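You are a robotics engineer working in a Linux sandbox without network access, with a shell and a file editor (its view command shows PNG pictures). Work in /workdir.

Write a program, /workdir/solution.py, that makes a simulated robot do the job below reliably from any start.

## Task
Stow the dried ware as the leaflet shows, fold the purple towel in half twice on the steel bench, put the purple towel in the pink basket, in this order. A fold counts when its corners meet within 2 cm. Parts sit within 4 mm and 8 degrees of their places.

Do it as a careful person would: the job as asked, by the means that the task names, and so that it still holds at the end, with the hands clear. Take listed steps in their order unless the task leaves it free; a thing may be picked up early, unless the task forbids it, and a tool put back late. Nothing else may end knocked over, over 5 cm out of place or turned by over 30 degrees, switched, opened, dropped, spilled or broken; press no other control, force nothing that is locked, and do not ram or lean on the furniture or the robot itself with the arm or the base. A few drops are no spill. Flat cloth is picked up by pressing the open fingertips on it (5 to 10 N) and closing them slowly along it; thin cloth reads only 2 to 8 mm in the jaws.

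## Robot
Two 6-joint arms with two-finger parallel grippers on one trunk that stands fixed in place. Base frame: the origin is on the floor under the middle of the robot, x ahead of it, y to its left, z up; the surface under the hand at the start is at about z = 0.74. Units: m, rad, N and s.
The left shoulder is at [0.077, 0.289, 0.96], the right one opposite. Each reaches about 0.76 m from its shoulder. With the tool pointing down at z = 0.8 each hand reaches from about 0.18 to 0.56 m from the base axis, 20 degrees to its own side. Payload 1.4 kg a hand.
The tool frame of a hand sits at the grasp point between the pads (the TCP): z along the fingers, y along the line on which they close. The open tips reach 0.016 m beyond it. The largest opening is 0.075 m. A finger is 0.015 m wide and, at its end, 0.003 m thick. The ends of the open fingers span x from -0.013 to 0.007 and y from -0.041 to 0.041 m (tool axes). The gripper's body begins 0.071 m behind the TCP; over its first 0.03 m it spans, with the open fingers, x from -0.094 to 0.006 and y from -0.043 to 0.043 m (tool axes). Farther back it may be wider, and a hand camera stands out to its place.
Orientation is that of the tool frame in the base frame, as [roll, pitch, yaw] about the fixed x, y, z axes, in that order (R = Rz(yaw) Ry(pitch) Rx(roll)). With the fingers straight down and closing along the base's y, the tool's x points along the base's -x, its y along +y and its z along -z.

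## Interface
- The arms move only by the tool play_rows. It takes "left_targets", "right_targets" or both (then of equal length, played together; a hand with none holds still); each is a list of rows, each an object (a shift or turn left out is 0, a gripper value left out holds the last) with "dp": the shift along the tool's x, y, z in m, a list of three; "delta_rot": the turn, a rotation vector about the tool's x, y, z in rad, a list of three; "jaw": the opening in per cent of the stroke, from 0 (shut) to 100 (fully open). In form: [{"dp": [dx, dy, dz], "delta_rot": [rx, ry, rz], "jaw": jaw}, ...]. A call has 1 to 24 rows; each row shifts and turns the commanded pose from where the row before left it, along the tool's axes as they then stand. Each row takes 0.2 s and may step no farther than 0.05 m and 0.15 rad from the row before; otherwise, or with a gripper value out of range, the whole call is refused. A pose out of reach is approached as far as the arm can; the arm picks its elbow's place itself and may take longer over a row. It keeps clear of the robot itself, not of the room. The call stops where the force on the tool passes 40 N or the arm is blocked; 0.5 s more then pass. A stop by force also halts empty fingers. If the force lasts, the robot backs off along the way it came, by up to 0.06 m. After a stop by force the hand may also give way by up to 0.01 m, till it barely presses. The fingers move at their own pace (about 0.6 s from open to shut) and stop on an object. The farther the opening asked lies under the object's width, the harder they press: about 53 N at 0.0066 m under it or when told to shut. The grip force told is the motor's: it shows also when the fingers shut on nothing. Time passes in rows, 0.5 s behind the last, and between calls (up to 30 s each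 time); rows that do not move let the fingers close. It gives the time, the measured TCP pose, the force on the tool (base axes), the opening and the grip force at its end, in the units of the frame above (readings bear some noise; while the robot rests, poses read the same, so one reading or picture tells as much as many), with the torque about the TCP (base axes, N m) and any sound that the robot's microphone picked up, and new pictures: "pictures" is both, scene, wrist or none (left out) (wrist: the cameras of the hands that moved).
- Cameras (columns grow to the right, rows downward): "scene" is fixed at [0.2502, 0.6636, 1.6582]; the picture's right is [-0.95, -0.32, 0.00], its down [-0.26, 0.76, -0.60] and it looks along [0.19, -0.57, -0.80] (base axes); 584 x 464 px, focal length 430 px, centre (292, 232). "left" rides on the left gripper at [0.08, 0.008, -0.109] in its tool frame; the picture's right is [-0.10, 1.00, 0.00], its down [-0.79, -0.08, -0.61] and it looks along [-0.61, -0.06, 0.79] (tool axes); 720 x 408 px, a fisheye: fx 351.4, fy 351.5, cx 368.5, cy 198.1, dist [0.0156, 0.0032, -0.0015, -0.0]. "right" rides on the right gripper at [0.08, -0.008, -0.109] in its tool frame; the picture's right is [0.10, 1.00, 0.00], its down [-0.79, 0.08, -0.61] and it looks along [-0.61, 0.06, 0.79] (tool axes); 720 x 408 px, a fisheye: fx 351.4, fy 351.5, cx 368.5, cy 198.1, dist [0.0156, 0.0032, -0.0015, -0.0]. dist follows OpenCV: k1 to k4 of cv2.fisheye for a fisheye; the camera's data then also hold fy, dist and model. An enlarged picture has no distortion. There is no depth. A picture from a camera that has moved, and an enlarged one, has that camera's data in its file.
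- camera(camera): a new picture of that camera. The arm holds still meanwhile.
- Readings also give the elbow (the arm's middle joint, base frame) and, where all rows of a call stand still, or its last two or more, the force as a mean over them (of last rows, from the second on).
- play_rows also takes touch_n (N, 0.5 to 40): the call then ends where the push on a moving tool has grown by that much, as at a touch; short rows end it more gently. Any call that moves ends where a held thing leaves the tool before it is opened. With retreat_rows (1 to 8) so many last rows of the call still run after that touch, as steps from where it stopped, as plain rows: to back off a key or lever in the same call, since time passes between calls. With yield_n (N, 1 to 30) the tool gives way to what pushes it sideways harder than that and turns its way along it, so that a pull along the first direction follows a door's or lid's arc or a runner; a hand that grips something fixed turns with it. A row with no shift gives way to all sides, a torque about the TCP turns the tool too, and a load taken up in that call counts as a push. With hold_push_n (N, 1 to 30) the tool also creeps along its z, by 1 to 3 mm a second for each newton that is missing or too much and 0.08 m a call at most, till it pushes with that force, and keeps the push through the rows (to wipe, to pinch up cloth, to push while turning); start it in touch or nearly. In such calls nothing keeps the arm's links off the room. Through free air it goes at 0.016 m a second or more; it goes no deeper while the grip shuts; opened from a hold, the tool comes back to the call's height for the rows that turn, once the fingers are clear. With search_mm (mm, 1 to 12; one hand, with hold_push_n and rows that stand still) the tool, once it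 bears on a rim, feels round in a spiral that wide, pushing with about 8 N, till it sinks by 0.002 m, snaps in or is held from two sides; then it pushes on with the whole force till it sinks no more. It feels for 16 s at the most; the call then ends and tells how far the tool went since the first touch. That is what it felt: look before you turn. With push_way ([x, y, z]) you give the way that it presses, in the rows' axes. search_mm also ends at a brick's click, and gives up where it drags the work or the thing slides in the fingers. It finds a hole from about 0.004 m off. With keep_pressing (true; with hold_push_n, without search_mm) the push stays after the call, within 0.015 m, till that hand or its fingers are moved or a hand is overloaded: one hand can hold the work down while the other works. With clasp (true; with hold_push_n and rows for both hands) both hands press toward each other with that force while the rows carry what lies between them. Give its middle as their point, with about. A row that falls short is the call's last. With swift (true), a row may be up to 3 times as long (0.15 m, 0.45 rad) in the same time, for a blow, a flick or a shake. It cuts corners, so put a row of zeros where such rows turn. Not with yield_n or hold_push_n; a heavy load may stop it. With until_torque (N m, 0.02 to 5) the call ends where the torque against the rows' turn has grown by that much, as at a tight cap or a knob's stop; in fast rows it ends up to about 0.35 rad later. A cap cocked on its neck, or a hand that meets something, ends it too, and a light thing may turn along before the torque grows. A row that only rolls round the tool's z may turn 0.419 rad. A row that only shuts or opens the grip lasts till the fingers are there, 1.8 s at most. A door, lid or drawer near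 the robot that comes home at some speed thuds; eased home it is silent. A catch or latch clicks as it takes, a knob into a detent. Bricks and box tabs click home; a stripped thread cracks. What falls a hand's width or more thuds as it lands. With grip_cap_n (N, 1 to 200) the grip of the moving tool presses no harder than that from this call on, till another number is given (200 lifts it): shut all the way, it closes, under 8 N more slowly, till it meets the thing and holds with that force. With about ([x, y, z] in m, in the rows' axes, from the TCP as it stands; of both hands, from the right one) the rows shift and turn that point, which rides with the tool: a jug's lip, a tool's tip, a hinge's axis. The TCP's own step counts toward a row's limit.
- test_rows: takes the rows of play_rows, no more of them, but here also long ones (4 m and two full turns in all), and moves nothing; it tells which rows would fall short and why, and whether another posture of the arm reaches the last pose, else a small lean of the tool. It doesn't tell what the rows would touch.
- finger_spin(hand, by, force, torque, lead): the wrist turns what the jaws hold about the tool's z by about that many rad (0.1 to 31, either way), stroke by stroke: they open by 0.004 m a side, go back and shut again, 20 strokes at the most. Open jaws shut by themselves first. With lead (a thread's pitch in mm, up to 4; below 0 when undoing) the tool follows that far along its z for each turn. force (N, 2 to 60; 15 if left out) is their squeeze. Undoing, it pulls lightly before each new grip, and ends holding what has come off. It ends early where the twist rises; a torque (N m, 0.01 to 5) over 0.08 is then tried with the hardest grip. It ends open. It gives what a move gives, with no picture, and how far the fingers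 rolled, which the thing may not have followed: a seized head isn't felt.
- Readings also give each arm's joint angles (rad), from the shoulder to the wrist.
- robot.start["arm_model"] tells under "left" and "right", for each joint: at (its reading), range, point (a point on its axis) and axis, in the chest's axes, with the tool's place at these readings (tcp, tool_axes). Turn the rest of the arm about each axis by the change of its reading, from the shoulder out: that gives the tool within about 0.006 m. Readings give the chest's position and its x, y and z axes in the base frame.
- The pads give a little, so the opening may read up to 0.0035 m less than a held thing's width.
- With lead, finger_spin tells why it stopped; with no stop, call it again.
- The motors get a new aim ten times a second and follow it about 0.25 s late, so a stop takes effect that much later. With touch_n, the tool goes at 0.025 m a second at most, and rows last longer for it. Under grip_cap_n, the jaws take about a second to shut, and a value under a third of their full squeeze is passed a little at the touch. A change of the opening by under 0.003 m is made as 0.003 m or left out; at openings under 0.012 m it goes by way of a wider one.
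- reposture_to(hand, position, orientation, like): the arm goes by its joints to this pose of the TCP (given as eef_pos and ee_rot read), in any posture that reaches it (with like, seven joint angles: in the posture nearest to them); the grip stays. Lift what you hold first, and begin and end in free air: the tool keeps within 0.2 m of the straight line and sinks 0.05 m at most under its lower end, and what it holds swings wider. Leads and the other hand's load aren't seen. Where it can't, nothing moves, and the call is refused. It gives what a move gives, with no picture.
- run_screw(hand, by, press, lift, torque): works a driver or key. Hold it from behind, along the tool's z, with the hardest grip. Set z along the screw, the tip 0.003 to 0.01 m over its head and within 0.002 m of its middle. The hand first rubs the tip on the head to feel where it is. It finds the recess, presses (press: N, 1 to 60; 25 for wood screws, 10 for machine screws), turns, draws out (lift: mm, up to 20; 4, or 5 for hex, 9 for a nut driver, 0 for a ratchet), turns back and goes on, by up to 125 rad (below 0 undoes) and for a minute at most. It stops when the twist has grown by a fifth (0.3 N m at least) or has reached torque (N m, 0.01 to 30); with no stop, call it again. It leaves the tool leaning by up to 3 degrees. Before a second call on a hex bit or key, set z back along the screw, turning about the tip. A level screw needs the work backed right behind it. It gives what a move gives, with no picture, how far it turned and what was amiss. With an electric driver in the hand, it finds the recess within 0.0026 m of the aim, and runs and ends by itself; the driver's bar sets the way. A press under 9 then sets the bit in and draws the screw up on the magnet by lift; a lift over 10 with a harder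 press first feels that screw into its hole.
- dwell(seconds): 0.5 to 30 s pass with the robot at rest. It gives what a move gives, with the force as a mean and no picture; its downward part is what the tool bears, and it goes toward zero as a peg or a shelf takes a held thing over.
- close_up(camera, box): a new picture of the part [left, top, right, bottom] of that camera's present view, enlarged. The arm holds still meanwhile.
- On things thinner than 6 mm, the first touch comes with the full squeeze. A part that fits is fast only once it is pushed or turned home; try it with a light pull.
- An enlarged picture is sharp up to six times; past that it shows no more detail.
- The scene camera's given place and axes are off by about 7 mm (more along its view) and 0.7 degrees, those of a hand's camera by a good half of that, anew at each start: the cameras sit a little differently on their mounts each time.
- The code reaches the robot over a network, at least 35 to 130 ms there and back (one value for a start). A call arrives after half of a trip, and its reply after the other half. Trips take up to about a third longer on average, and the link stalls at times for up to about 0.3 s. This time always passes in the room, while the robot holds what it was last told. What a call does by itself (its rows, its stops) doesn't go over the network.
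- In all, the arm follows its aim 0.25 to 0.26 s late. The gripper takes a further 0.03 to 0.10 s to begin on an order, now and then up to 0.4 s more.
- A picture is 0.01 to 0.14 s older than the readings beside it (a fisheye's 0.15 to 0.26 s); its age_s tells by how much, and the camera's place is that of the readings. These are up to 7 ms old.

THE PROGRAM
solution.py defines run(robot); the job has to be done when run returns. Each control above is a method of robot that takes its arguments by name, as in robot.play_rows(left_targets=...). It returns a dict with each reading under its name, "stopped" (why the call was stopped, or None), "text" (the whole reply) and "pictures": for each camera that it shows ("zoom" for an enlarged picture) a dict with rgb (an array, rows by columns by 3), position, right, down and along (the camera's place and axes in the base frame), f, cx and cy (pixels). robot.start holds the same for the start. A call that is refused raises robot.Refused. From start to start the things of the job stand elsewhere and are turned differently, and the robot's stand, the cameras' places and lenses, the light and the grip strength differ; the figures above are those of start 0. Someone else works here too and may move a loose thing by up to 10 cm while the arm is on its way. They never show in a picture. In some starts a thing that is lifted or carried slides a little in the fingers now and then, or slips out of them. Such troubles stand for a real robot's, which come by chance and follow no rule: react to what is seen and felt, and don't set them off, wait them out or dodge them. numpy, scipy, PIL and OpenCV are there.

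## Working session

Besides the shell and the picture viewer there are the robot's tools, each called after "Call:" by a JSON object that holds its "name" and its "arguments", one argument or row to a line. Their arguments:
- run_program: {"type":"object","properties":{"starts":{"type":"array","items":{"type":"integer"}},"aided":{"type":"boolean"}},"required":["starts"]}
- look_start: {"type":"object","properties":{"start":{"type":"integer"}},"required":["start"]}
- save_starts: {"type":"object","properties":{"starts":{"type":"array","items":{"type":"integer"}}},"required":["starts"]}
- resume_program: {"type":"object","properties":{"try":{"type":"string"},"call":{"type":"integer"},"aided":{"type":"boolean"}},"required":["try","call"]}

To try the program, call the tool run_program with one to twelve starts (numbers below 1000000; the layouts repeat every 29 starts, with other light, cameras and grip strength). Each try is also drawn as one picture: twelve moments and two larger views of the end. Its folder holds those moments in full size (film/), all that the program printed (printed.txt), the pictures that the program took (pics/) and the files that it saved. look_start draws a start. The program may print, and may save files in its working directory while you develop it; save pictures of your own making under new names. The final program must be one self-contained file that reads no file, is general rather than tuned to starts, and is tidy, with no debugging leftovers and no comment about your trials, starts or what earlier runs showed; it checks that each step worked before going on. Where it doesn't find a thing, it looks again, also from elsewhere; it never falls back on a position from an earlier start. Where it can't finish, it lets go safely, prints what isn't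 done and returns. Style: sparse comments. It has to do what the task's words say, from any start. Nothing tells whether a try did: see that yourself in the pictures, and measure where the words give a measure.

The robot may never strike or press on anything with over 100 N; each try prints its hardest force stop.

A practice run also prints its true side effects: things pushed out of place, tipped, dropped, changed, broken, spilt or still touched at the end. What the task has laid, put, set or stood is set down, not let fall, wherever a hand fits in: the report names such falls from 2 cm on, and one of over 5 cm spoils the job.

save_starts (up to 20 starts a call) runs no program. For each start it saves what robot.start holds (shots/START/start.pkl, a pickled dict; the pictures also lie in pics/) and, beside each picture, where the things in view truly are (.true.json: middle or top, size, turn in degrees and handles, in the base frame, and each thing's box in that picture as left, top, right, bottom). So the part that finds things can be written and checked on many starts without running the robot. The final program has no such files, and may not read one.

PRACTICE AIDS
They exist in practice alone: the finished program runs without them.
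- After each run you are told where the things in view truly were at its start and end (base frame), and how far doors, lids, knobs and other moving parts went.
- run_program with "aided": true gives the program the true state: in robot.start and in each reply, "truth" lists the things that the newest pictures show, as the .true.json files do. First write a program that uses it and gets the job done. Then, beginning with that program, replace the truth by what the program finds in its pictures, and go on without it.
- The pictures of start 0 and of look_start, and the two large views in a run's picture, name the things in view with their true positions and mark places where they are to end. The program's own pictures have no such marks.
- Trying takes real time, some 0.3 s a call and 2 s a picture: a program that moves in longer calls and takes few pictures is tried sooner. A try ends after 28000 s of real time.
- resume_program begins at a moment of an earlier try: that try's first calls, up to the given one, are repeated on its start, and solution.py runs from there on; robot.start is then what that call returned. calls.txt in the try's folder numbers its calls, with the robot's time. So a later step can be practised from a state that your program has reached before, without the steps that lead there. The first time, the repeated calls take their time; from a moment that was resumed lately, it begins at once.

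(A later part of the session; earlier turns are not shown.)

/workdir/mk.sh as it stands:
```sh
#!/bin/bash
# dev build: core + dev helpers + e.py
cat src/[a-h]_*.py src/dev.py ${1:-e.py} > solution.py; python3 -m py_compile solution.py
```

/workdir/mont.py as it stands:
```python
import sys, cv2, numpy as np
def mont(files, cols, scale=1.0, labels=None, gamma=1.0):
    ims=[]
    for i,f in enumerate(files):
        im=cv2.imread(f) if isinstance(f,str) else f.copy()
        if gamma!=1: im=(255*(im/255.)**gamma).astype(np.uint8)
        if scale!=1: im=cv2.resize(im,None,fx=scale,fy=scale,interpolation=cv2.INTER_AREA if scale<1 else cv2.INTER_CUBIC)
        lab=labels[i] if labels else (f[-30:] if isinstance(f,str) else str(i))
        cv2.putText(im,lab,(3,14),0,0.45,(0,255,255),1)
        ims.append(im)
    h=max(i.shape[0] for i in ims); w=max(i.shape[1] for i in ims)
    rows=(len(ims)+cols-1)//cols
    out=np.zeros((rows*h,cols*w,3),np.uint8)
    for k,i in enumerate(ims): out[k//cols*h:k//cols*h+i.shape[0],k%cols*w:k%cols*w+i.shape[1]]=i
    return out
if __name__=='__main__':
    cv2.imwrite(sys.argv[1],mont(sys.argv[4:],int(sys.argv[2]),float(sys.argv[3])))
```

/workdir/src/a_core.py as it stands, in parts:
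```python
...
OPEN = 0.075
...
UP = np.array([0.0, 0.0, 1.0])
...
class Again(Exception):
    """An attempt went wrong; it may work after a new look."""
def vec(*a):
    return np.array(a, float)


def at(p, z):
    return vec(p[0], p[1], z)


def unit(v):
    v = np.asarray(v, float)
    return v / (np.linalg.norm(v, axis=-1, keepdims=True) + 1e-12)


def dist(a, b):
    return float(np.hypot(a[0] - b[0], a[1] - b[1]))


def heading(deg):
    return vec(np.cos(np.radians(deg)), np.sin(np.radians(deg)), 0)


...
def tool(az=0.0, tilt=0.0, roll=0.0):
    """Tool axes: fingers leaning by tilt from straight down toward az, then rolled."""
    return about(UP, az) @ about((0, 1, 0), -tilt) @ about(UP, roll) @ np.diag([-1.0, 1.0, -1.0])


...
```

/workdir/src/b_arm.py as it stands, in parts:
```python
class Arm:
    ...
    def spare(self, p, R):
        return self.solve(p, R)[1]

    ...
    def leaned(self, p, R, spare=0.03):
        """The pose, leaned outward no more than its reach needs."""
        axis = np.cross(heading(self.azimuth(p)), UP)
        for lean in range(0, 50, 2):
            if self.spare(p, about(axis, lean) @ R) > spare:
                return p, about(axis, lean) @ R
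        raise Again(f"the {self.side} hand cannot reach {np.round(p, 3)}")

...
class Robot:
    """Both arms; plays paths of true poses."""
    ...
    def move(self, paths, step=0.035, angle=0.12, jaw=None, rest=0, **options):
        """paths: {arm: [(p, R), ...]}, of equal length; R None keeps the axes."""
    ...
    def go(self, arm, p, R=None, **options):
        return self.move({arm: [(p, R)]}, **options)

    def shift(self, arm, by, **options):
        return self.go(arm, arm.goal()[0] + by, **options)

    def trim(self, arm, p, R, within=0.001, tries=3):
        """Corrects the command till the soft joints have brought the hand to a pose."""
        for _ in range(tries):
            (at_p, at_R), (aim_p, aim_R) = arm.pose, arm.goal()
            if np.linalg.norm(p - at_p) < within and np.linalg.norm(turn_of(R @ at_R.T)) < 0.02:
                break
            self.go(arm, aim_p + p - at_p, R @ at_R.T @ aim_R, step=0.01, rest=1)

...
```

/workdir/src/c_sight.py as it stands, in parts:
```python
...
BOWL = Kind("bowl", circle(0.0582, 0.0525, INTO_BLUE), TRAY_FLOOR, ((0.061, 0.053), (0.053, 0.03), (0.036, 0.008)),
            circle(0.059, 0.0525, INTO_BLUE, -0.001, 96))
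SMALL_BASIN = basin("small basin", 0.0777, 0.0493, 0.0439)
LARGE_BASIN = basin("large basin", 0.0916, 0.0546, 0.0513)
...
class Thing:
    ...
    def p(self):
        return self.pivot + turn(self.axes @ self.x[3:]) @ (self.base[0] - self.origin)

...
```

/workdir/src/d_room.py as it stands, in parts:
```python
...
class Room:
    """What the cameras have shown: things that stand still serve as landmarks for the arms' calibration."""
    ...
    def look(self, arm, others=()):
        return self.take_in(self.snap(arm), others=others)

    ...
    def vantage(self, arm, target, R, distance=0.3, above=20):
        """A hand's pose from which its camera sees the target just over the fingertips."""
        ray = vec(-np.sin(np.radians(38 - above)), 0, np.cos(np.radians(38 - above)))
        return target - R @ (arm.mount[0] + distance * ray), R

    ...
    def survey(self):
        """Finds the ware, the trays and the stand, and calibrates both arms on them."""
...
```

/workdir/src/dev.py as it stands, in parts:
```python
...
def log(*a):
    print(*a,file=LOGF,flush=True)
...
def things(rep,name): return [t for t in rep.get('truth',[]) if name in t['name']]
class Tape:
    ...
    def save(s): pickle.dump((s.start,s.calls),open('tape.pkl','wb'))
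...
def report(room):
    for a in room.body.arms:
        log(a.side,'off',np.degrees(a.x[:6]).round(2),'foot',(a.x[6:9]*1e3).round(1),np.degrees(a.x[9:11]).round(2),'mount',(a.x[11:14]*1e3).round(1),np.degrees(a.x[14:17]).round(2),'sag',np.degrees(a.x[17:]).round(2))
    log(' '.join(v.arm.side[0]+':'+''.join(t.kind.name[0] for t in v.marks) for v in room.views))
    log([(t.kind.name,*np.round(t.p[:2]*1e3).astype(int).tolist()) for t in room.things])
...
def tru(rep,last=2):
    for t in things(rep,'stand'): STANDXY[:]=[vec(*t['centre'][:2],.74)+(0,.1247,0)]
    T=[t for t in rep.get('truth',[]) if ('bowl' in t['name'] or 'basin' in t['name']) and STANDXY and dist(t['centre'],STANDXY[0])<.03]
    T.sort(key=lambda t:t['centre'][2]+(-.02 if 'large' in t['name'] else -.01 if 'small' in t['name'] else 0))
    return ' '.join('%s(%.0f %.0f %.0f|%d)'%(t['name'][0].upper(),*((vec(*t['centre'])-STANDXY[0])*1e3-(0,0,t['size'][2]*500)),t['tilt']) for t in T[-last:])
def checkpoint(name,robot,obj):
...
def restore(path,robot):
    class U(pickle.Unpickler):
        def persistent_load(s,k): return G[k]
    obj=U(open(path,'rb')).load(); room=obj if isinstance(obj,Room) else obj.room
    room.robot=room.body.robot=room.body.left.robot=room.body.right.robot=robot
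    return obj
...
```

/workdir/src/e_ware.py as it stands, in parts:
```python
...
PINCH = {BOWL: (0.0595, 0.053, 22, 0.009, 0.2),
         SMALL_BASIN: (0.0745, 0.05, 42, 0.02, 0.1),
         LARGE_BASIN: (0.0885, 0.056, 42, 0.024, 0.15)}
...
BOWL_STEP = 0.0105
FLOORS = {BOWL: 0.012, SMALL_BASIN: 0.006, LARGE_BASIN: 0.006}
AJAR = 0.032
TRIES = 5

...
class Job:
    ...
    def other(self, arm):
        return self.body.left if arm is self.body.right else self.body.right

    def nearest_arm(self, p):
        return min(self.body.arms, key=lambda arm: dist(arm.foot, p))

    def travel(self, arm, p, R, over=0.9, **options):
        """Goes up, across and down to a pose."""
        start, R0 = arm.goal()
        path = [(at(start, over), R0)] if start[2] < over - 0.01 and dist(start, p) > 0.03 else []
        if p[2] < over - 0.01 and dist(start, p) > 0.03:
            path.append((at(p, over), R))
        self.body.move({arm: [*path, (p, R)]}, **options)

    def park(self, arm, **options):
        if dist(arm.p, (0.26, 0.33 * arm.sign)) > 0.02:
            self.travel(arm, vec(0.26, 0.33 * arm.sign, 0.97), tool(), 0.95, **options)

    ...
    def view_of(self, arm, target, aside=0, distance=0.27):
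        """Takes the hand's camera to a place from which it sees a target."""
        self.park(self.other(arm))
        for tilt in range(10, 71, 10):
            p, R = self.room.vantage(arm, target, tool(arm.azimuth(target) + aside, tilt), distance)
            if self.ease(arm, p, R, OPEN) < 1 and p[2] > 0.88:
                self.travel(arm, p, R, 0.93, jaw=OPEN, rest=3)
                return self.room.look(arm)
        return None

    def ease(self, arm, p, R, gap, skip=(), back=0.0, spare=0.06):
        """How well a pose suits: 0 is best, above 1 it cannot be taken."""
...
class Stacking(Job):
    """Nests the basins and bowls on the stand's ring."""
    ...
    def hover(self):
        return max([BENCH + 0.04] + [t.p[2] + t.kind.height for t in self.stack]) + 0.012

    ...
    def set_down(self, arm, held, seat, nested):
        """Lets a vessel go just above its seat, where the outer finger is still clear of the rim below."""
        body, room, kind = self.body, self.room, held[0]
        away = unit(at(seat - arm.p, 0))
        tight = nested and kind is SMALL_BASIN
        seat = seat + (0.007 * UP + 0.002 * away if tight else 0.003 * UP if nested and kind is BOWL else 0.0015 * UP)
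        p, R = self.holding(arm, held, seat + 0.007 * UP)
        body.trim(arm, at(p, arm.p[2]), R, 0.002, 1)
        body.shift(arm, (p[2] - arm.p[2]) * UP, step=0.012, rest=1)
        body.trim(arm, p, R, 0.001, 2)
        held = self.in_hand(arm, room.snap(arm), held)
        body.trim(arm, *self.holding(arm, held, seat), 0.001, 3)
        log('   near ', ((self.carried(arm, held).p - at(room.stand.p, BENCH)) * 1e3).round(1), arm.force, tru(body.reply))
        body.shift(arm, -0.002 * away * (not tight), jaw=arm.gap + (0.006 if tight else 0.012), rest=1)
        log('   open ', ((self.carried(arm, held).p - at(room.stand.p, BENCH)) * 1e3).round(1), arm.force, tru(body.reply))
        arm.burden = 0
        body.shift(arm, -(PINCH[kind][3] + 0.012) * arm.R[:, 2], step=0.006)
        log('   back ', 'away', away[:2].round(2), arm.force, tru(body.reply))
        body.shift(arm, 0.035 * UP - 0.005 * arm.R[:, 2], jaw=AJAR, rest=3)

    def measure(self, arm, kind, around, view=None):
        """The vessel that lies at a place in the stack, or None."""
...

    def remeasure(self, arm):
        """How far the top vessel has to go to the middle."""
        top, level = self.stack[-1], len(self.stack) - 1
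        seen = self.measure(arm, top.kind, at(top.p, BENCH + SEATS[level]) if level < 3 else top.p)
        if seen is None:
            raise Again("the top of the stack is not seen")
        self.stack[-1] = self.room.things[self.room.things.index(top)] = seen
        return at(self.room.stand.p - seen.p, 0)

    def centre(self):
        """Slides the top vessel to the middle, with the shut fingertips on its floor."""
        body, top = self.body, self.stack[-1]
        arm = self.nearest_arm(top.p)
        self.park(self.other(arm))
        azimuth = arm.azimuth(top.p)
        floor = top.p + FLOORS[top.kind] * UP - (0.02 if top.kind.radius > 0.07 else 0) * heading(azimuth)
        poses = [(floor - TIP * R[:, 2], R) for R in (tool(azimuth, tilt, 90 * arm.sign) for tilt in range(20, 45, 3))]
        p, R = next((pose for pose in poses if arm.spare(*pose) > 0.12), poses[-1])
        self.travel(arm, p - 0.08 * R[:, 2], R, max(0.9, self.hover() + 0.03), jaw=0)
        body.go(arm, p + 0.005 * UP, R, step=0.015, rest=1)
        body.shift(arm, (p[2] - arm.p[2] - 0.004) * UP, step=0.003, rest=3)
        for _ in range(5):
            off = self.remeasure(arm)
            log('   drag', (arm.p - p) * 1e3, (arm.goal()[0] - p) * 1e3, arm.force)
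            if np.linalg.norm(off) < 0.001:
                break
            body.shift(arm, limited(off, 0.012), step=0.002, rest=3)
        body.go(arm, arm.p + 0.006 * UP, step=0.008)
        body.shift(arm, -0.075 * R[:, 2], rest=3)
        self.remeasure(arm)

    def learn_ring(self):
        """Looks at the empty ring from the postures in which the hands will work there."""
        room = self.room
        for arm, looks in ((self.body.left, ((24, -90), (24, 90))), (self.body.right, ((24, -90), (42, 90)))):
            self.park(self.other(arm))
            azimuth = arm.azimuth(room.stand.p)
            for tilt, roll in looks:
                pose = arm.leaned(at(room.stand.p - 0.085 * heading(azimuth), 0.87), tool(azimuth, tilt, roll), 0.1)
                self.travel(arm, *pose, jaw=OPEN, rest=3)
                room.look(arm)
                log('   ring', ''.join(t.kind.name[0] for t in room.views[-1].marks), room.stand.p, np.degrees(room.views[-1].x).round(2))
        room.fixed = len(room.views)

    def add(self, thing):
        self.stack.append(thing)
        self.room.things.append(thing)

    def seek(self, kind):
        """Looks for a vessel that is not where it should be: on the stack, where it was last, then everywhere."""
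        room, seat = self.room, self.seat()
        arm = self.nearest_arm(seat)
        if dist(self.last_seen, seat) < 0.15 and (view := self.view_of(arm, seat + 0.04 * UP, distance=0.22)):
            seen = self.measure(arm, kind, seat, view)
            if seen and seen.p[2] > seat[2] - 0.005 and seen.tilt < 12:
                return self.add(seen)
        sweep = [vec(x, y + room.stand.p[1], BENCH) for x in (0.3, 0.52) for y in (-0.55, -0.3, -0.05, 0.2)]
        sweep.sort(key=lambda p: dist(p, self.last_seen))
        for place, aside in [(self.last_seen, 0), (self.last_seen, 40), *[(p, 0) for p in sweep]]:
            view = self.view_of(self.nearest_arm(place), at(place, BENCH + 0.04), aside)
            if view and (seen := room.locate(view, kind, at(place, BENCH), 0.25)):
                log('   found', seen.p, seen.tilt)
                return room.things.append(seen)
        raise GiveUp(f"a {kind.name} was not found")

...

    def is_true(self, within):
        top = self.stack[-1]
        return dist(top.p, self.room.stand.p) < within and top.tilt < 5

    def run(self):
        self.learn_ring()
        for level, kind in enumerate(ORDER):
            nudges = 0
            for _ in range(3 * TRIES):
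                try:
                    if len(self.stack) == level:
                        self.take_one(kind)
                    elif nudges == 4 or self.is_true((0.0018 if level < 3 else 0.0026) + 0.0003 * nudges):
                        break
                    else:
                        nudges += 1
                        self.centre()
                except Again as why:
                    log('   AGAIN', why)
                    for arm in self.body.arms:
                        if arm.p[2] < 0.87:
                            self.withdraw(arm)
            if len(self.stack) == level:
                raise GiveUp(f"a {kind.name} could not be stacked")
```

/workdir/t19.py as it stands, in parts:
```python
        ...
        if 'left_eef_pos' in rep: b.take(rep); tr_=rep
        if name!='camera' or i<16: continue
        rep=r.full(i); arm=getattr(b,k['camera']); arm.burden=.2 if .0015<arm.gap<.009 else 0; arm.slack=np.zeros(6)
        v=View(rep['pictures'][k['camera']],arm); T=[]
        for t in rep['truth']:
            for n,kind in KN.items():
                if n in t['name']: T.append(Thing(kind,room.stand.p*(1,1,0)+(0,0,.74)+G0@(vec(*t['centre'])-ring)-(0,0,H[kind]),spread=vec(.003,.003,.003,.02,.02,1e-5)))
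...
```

```bash
cd /workdir && python3 - <<'E'
s=open('src/e_ware.py').read()
s=s.replace("FLOORS = {BOWL: 0.012, SMALL_BASIN: 0.006, LARGE_BASIN: 0.006}\n","""# Radius and height of the rim's inner edge, and of its outer one.
RIMS = {BOWL: ((0.0575, 0.052), (0.061, 0.052)),
        SMALL_BASIN: ((0.0675, 0.0475), (0.079, 0.049)),
        LARGE_BASIN: ((0.0815, 0.053), (0.093, 0.0546))}
""")
a=s.index('    def remeasure(self'); b=s.index('    def learn_ring(self')
s=s[:a]+'''    def remeasure(self, arm):
        top = self.stack[-1]
        for hand in (arm, self.other(arm)):
            view = self.view_of(hand, top.p + 0.04 * UP, distance=0.2)
            seen = view and self.measure(hand, top.kind, top.p, view)
            if seen:
                self.stack[-1] = self.room.things[self.room.things.index(top)] = seen
                return
        raise Again("the top of the stack is not seen")

    def nudge_pose(self, centre, kind, azimuth, tilt, pull):
        """The pose in which both open fingers just touch a vessel's near rim, from inside or outside."""
        radius, height = RIMS[kind][not pull]
        x, y, z = (0.0064, 0.0041, 0.002) if pull else (-0.008, 0, 0.013)
        R = tool(azimuth, tilt)
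        return centre + height * UP - np.sqrt(radius ** 2 - (FORK / 2 + y) ** 2) * heading(azimuth) - R @ vec(x, 0, z), R

    def centre(self):
        """Moves the top vessel to the middle: the two fingers, like a fork, pull or push its near rim."""
        body, top = self.body, self.stack[-1]
        goal, ways = at(self.room.stand.p, top.p[2]), []
        off = top.p - goal
        for arm in body.arms:
            for pull in (True,) if len(self.stack) in (2, 3) else (True, False):
                for aside in range(-45, 46, 15):
                    azimuth = arm.azimuth(goal) + aside
                    poses = [self.nudge_pose(goal, top.kind, azimuth, tilt, pull) for tilt in range(28, 46, 3)]
                    pose = next((pose for pose in poses if arm.spare(pose[0] + 0.012 * heading(azimuth) + 0.02 * UP, pose[1]) > 0.08), None)
                    back = heading(azimuth) * (1 if pull else -1)
                    if pose and self.ease(arm, *pose, FORK, self.stack) < 1:
                        ways.append((unit(off) @ back - abs(aside) / 400 + 0.1 * (dist(arm.p, goal) < 0.25), arm, pose, back))
        score, arm, (p, R), back = max(ways, key=lambda w: w[0], default=(0, None, (0, 0), 0))
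        if score < 0.4:
            return False
        log('   nudge', arm.side, back.round(2), np.degrees(np.arccos(-R[2, 2])).round())
        self.park(self.other(arm))
        start = p + off + 0.004 * back
        self.travel(arm, start + 0.025 * UP, R, max(0.9, self.hover() + 0.03), jaw=FORK, rest=3)
        self.room.look(arm)
        body.go(arm, start, R, step=0.01, rest=1)
        body.trim(arm, start, R, 0.001, 2)
        body.shift(arm, p - start, step=0.002, rest=1)
        body.trim(arm, p, R, 0.0007, 2)
        log('   nudged', ((arm.p - p) * 1e3).round(1), arm.force, tru(body.reply))
        body.move({arm: [(p + 0.006 * back + 0.003 * UP, R), (p + 0.008 * back + 0.03 * UP, R)]}, step=0.008)
        self.remeasure(arm)
        return True

'''+s[b:]
s=s.replace("AJAR = 0.032\n","AJAR, FORK = 0.032, 0.056\n")
s=s.replace("(0.007 * UP + 0.002 * away if tight","(0.002 * UP + 0.0055 * away if tight")
s=s.replace('''        body.shift(arm, -0.002 * away * (not tight), jaw=arm.gap + (0.006 if tight else 0.012), rest=1)
''','''        body.shift(arm, -0.002 * away, jaw=arm.gap + (0.0055 if tight else 0.012), rest=1)
''')
s=s.replace('''        body.shift(arm, -(PINCH[kind][3] + 0.012) * arm.R[:, 2], step=0.006)
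''','''        body.shift(arm, -(PINCH[kind][3] + 0.012) * arm.R[:, 2] - 0.005 * away * tight, step=0.006)
''')
s=s.replace('''                    elif nudges == 4 or self.is_true((0.0018 if level < 3 else 0.0026) + 0.0003 * nudges):
                        break
                    else:
                        nudges += 1
                        self.centre()
''','''                        continue
                    nudges += 1
                    if nudges > 3 or self.is_true(0.0016 + 0.0004 * nudges + 0.0006 * (level > 3)) or not self.centre():
                        break
''')
s=s.replace("    def is_true(self, within):\n        top = self.stack[-1]\n        return dist(top.p, self.room.stand.p) < within and top.tilt < 5","    def is_true(self, within):\n        return dist(self.stack[-1].p, self.room.stand.p) < within")
s=s.replace("if self.ease(arm, p, R, OPEN) < 1 and p[2] > 0.88:","if self.ease(arm, p, R, OPEN) < 1:")
open('src/e_ware.py','w').write(s)
E
cat > e.py <<'E'
def run(robot):
  robot=Tape(robot)
  try:
    b=Robot(robot); L,R=b.arms; room=Room(b); t0=time.process_time()
    room.survey(); report(room); log(time.process_time()-t0,b.reply['time_s'],len(room.cloth))
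    for c in robot.calls: tru(c[2])
    st=Stacking(room); st.run(); log('END',tru(robot.last,9),b.reply['time_s'],time.process_time(),__import__('resource').getrusage(0).ru_maxrss/1e3)
    checkpoint('stacked',robot,st)
    # test of the nudge on a tall stack
    x=room.stand.x.copy(); P=room.stand.p.copy()
    class Fake:
        def __getattr__(s,n): return P+d if n=='p' and __import__('sys')._getframe(1).f_code.co_name=='centre' else getattr(real,n)
    real=room.stand
    for d in (vec(.006,.002,0),vec(0,0,0)):
        room.stand=Fake(); log('TEST',d); st.centre(); log(tru(robot.last,9))
  finally: robot.save()
E
./mk.sh; python3 - <<'E'
from off import *
st=restore('runs/015_start6/stacked.ck',None); room=st.room
for arm in room.body.arms:
  for top in (st.stack[1],st.stack[-1]):
    target=top.p+.04*UP
    print(arm.side,[(tilt,round(st.ease(arm,*room.vantage(arm,target,tool(arm.azimuth(target),tilt),.2),OPEN),2),room.vantage(arm,target,tool(arm.azimuth(target),tilt),.2)[0][2].round(2)) for tilt in range(10,71,10)])
E
```

```text
left [(10, 9.0, np.float64(0.87)), (20, 9.0, np.float64(0.87)), (30, 9.0, np.float64(0.87)), (40, 9.0, np.float64(0.86)), (50, 9.0, np.float64(0.86)), (60, 9.0, np.float64(0.85)), (70, np.float64(0.33), np.float64(0.84))]
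left [(10, 9.0, np.float64(0.93)), (20, 9.0, np.float64(0.93)), (30, 9.0, np.float64(0.93)), (40, 0.0, np.float64(0.92)), (50, 0.0, np.float64(0.92)), (60, 0.0, np.float64(0.91)), (70, 0.0, np.float64(0.9))]
right [(10, 9.0, np.float64(0.88)), (20, 9.0, np.float64(0.88)), (30, 9.0, np.float64(0.87)), (40, 9.0, np.float64(0.87)), (50, 9.0, np.float64(0.86)), (60, 9.0, np.float64(0.85)), (70, 9.0, np.float64(0.84))]
right [(10, 9.0, np.float64(0.94)), (20, 9.0, np.float64(0.94)), (30, 9.0, np.float64(0.93)), (40, 9.0, np.float64(0.93)), (50, np.float64(0.09), np.float64(0.92)), (60, 0.0, np.float64(0.91)), (70, 0.0, np.float64(0.9))]
```

```bash
cd /workdir && python3 - <<'E'
s=open('src/e_ware.py').read()
s=s.replace('''            view = self.view_of(hand, top.p + 0.04 * UP, distance=0.2)
            seen = view and self.measure(hand, top.kind, top.p, view)
''','''            seen = self.measure(hand, top.kind, top.p, self.look_at_ring(hand))
''')
a=s.index('    def learn_ring(self'); b=s.index('    def add(self')
s=s[:a]+'''    def learn_ring(self):
        """Looks at the empty ring from the postures in which the hands will work there."""
        left, right = self.body.arms
        for arm, tilt, roll in ((left, 24, -90), (left, 24, 90), (right, 24, -90), (right, 42, 90)):
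            self.look_at_ring(arm, tilt, roll)
        self.room.fixed = len(self.room.views)

'''+s[b:]
s=s.replace('''    def remeasure(self, arm):''','''    def look_at_ring(self, arm, tilt=24, roll=90):
        ring = self.room.stand.p
        self.park(self.other(arm))
        p = at(ring - 0.085 * heading(arm.azimuth(ring)), max(0.87, self.hover() + 0.045))
        self.travel(arm, *arm.leaned(p, tool(arm.azimuth(ring), tilt, roll), 0.1), jaw=AJAR, rest=3)
        return self.room.look(arm)

    def remeasure(self, arm):''')
s=s.replace('''        arm = self.nearest_arm(seat)
        if dist(self.last_seen, seat) < 0.15 and (view := self.view_of(arm, seat + 0.04 * UP, distance=0.22)):
            seen = self.measure(arm, kind, seat, view)
''','''        if dist(self.last_seen, seat) < 0.15:
            arm = self.nearest_arm(seat)
            seen = self.measure(arm, kind, seat, self.look_at_ring(arm))
''')
open('src/e_ware.py','w').write(s)
E
./mk.sh
```

```text
(no output)
```

Call:
{"name": "run_program", "arguments": {
  "starts": [6,9,33],
  "aided": true
}}

```text
start 6: the program ran to its end; ended at 439 s after 296 calls; force stops 0; side effects: none; picture: runs/016_start6/film.png
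truly, at the start (base frame, m): ware stand middle [0.645, -0.031, 0.881], turned -90.0 degrees; large nesting basin middle [0.472, -0.482, 0.773], turned -90.0 degrees; small nesting basin middle [0.315, -0.345, 0.77], turned -90.0 degrees; blue-rimmed rice bowl middle [0.4, 0.36, 0.771], turned -90.0 degrees; blue-rimmed rice bowl middle [0.289, 0.461, 0.771], turned -90.0 degrees; blue-rimmed rice bowl middle [0.289, 0.259, 0.771], turned -90.0 degrees; blue-rimmed rice bowl middle [0.511, 0.461, 0.771], turned -90.0 degrees; blue-rimmed rice bowl middle [0.511, 0.259, 0.771], turned -90.0 degrees; blue-rimmed rice bowl middle [0.29, -0.518, 0.771], turned -90.0 degrees; short ladle middle [0.648, -0.424, 0.753], turned -87.0 degrees; short ladle middle [0.706, -0.461, 0.753], turned 93.0 degrees; short ladle middle [0.76, -0.417, 0.753], turned -87.0 degrees; purple towel middle [0.362, -0.038, 0.755], its own corners [[0.415, -0.078, 0.741], [0.387, 0.018, 0.741], [0.278, 0.054, 0.742], [0.32, -0.194, 0.745]], 45% lying open; steel bench top [0.62, -0.23, 0.74], turned -90.0 degrees; ware basket top [0.689, 0.322, 0.744], turned -91.0 degrees; blue draining tray middle [0.4, 0.36, 0.745], turned -90.0 degrees
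truly, at the end (base frame, m): ware stand middle [0.645, -0.03, 0.881], turned -90.0 degrees; large nesting basin middle [0.645, 0.094, 0.777], turned 8.0 degrees; small nesting basin middle [0.645, 0.095, 0.778], turned 30.0 degrees; blue-rimmed rice bowl middle [0.646, 0.094, 0.792], turned -92.0 degrees; blue-rimmed rice bowl middle [0.646, 0.095, 0.823], turned 165.0 degrees; blue-rimmed rice bowl middle [0.646, 0.095, 0.814], turned 30.0 degrees; blue-rimmed rice bowl middle [0.646, 0.094, 0.801], turned -115.0 degrees; blue-rimmed rice bowl middle [0.646, 0.094, 0.782], turned -47.0 degrees; blue-rimmed rice bowl middle [0.649, 0.094, 0.835], turned 75.0 degrees; short ladle middle [0.648, -0.424, 0.753], turned -87.0 degrees; short ladle middle [0.706, -0.461, 0.753], turned 93.0 degrees; short ladle middle [0.76, -0.417, 0.753], turned -87.0 degrees; purple towel middle [0.362, -0.038, 0.755], its own corners [[0.415, -0.078, 0.741], [0.387, 0.018, 0.741], [0.278, 0.054, 0.742], [0.32, -0.194, 0.745]], 45% lying open; steel bench top [0.62, -0.23, 0.74], turned -90.0 degrees; ware basket top [0.689, 0.322, 0.744], turned -91.0 degrees; blue draining tray middle [0.4, -0.42, 0.745], turned -90.0 degrees

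start 9: the program ran to its end; ended at 507 s after 330 calls; force stops 0; side effects: none; picture: runs/016_start9/film.png
truly, at the start (base frame, m): ware stand middle [0.645, -0.13, 0.881], turned -90.0 degrees; large nesting basin middle [0.472, -0.582, 0.773], turned -90.0 degrees; small nesting basin middle [0.315, -0.445, 0.77], turned -90.0 degrees; blue-rimmed rice bowl middle [0.4, 0.26, 0.771], turned -90.0 degrees; blue-rimmed rice bowl middle [0.289, 0.361, 0.771], turned -90.0 degrees; blue-rimmed rice bowl middle [0.289, 0.159, 0.771], turned -90.0 degrees; blue-rimmed rice bowl middle [0.511, 0.361, 0.771], turned -90.0 degrees; blue-rimmed rice bowl middle [0.511, 0.159, 0.771], turned -90.0 degrees; blue-rimmed rice bowl middle [0.29, -0.618, 0.771], turned -90.0 degrees; short ladle middle [0.629, -0.519, 0.753], turned -90.0 degrees; short ladle middle [0.685, -0.56, 0.753], turned 90.0 degrees; short ladle middle [0.741, -0.519, 0.753], turned -90.0 degrees; purple towel middle [0.362, -0.137, 0.755], its own corners [[0.415, -0.177, 0.741], [0.387, -0.081, 0.741], [0.278, -0.046, 0.742], [0.32, -0.294, 0.745]], 45% lying open; steel bench top [0.62, -0.33, 0.74], turned -90.0 degrees; ware basket top [0.671, 0.234, 0.744], turned -90.0 degrees; blue draining tray middle [0.4, 0.26, 0.745], turned -90.0 degrees
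truly, at the end (base frame, m): ware stand middle [0.645, -0.13, 0.881], turned -90.0 degrees; large nesting basin middle [0.641, -0.005, 0.778], turned -4.0 degrees; small nesting basin middle [0.641, -0.007, 0.779], turned 17.0 degrees; blue-rimmed rice bowl middle [0.647, -0.005, 0.793], turned -102.0 degrees; blue-rimmed rice bowl middle [0.648, -0.005, 0.824], turned 159.0 degrees; blue-rimmed rice bowl middle [0.648, -0.005, 0.815], turned 47.0 degrees; blue-rimmed rice bowl middle [0.647, -0.005, 0.802], turned -125.0 degrees; blue-rimmed rice bowl middle [0.647, -0.005, 0.783], turned -12.0 degrees; blue-rimmed rice bowl middle [0.648, -0.005, 0.834], turned 92.0 degrees; short ladle middle [0.685, -0.56, 0.753], turned 90.0 degrees; short ladle middle [0.741, -0.519, 0.753], turned -90.0 degrees; purple towel middle [0.362, -0.137, 0.755], its own corners [[0.415, -0.177, 0.741], [0.387, -0.081, 0.741], [0.278, -0.046, 0.742], [0.32, -0.294, 0.745]], 45% lying open; ware basket top [0.671, 0.234, 0.744], turned -90.0 degrees; blue draining tray middle [0.4, 0.26, 0.745], turned -90.0 degrees; pink basket middle [0.671, 0.234, 0.757], turned -90.0 degrees; dried ware leaflet middle [0.892, 0.093, 0.873], turned -92.0 degrees

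start 33: the program ran to its end; ended at 438 s after 286 calls; force stops 0; side effects: none; picture: runs/016_start33/film.png
truly, at the start (base frame, m): ware stand middle [0.595, -0.181, 0.881], turned -90.0 degrees; large nesting basin middle [0.422, -0.632, 0.773], turned -90.0 degrees; small nesting basin middle [0.265, -0.495, 0.77], turned -90.0 degrees; blue-rimmed rice bowl middle [0.35, 0.21, 0.771], turned -90.0 degrees; blue-rimmed rice bowl middle [0.239, 0.311, 0.771], turned -90.0 degrees; blue-rimmed rice bowl middle [0.239, 0.109, 0.771], turned -90.0 degrees; blue-rimmed rice bowl middle [0.461, 0.311, 0.771], turned -90.0 degrees; blue-rimmed rice bowl middle [0.461, 0.109, 0.771], turned -90.0 degrees; blue-rimmed rice bowl middle [0.24, -0.668, 0.771], turned -90.0 degrees; short ladle middle [0.579, -0.57, 0.753], turned -90.0 degrees; short ladle middle [0.635, -0.61, 0.753], turned 90.0 degrees; short ladle middle [0.691, -0.57, 0.753], turned -90.0 degrees; purple towel middle [0.312, -0.188, 0.755], its own corners [[0.365, -0.228, 0.741], [0.337, -0.132, 0.741], [0.228, -0.096, 0.742], [0.27, -0.344, 0.745]], 45% lying open; steel bench top [0.57, -0.38, 0.74], turned -90.0 degrees; ware basket top [0.642, 0.174, 0.744], turned -92.0 degrees; blue draining tray middle [0.35, 0.21, 0.745], turned -90.0 degrees
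truly, at the end (base frame, m): ware stand middle [0.595, -0.18, 0.881], turned -90.0 degrees; large nesting basin middle [0.595, -0.056, 0.777], turned -10.0 degrees; small nesting basin middle [0.595, -0.056, 0.778], turned 13.0 degrees; blue-rimmed rice bowl middle [0.601, -0.054, 0.792], turned 156.0 degrees; blue-rimmed rice bowl middle [0.601, -0.054, 0.825], turned 83.0 degrees; blue-rimmed rice bowl middle [0.601, -0.054, 0.816], turned 61.0 degrees; blue-rimmed rice bowl middle [0.601, -0.054, 0.804], turned -151.0 degrees; blue-rimmed rice bowl middle [0.601, -0.054, 0.782], turned -24.0 degrees; blue-rimmed rice bowl middle [0.601, -0.054, 0.835], turned 60.0 degrees; short ladle middle [0.579, -0.57, 0.753], turned -90.0 degrees; short ladle middle [0.635, -0.61, 0.753], turned 90.0 degrees; short ladle middle [0.691, -0.57, 0.753], turned -90.0 degrees; purple towel middle [0.312, -0.188, 0.755], its own corners [[0.365, -0.228, 0.741], [0.337, -0.132, 0.741], [0.228, -0.096, 0.742], [0.27, -0.344, 0.745]], 45% lying open; ware basket top [0.642, 0.174, 0.744], turned -92.0 degrees; blue draining tray middle [0.35, 0.21, 0.745], turned -90.0 degrees; liner pad middle [0.516, 0.538, 0.994], turned -90.0 degrees
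```

```bash
cd /workdir && ls src runs | head -80 && wc -l src/*.py e.py
```

```text
runs:
003_start4
004_start4
005_start1
005_start2
005_start4
006_start1
007_start1
008_start1
009_start0
009_start1
009_start21
009_start3
010_start0
010_start1
010_start7
011_start0
011_start7
012_start2
012_start7
013_start0
013_start7
014_start0
014_start1
014_start6
014_start7
014_start9
015_start2
015_start6
015_start7
015_start9
016_start33
016_start6
016_start9

src:
a_core.py
b_arm.py
c_sight.py
d_room.py
dev.py
e_ware.py
x0.py
  176 src/a_core.py
  191 src/b_arm.py
  403 src/c_sight.py
  240 src/d_room.py
   66 src/dev.py
  398 src/e_ware.py
   55 src/x0.py
   16 e.py
 1545 total
```

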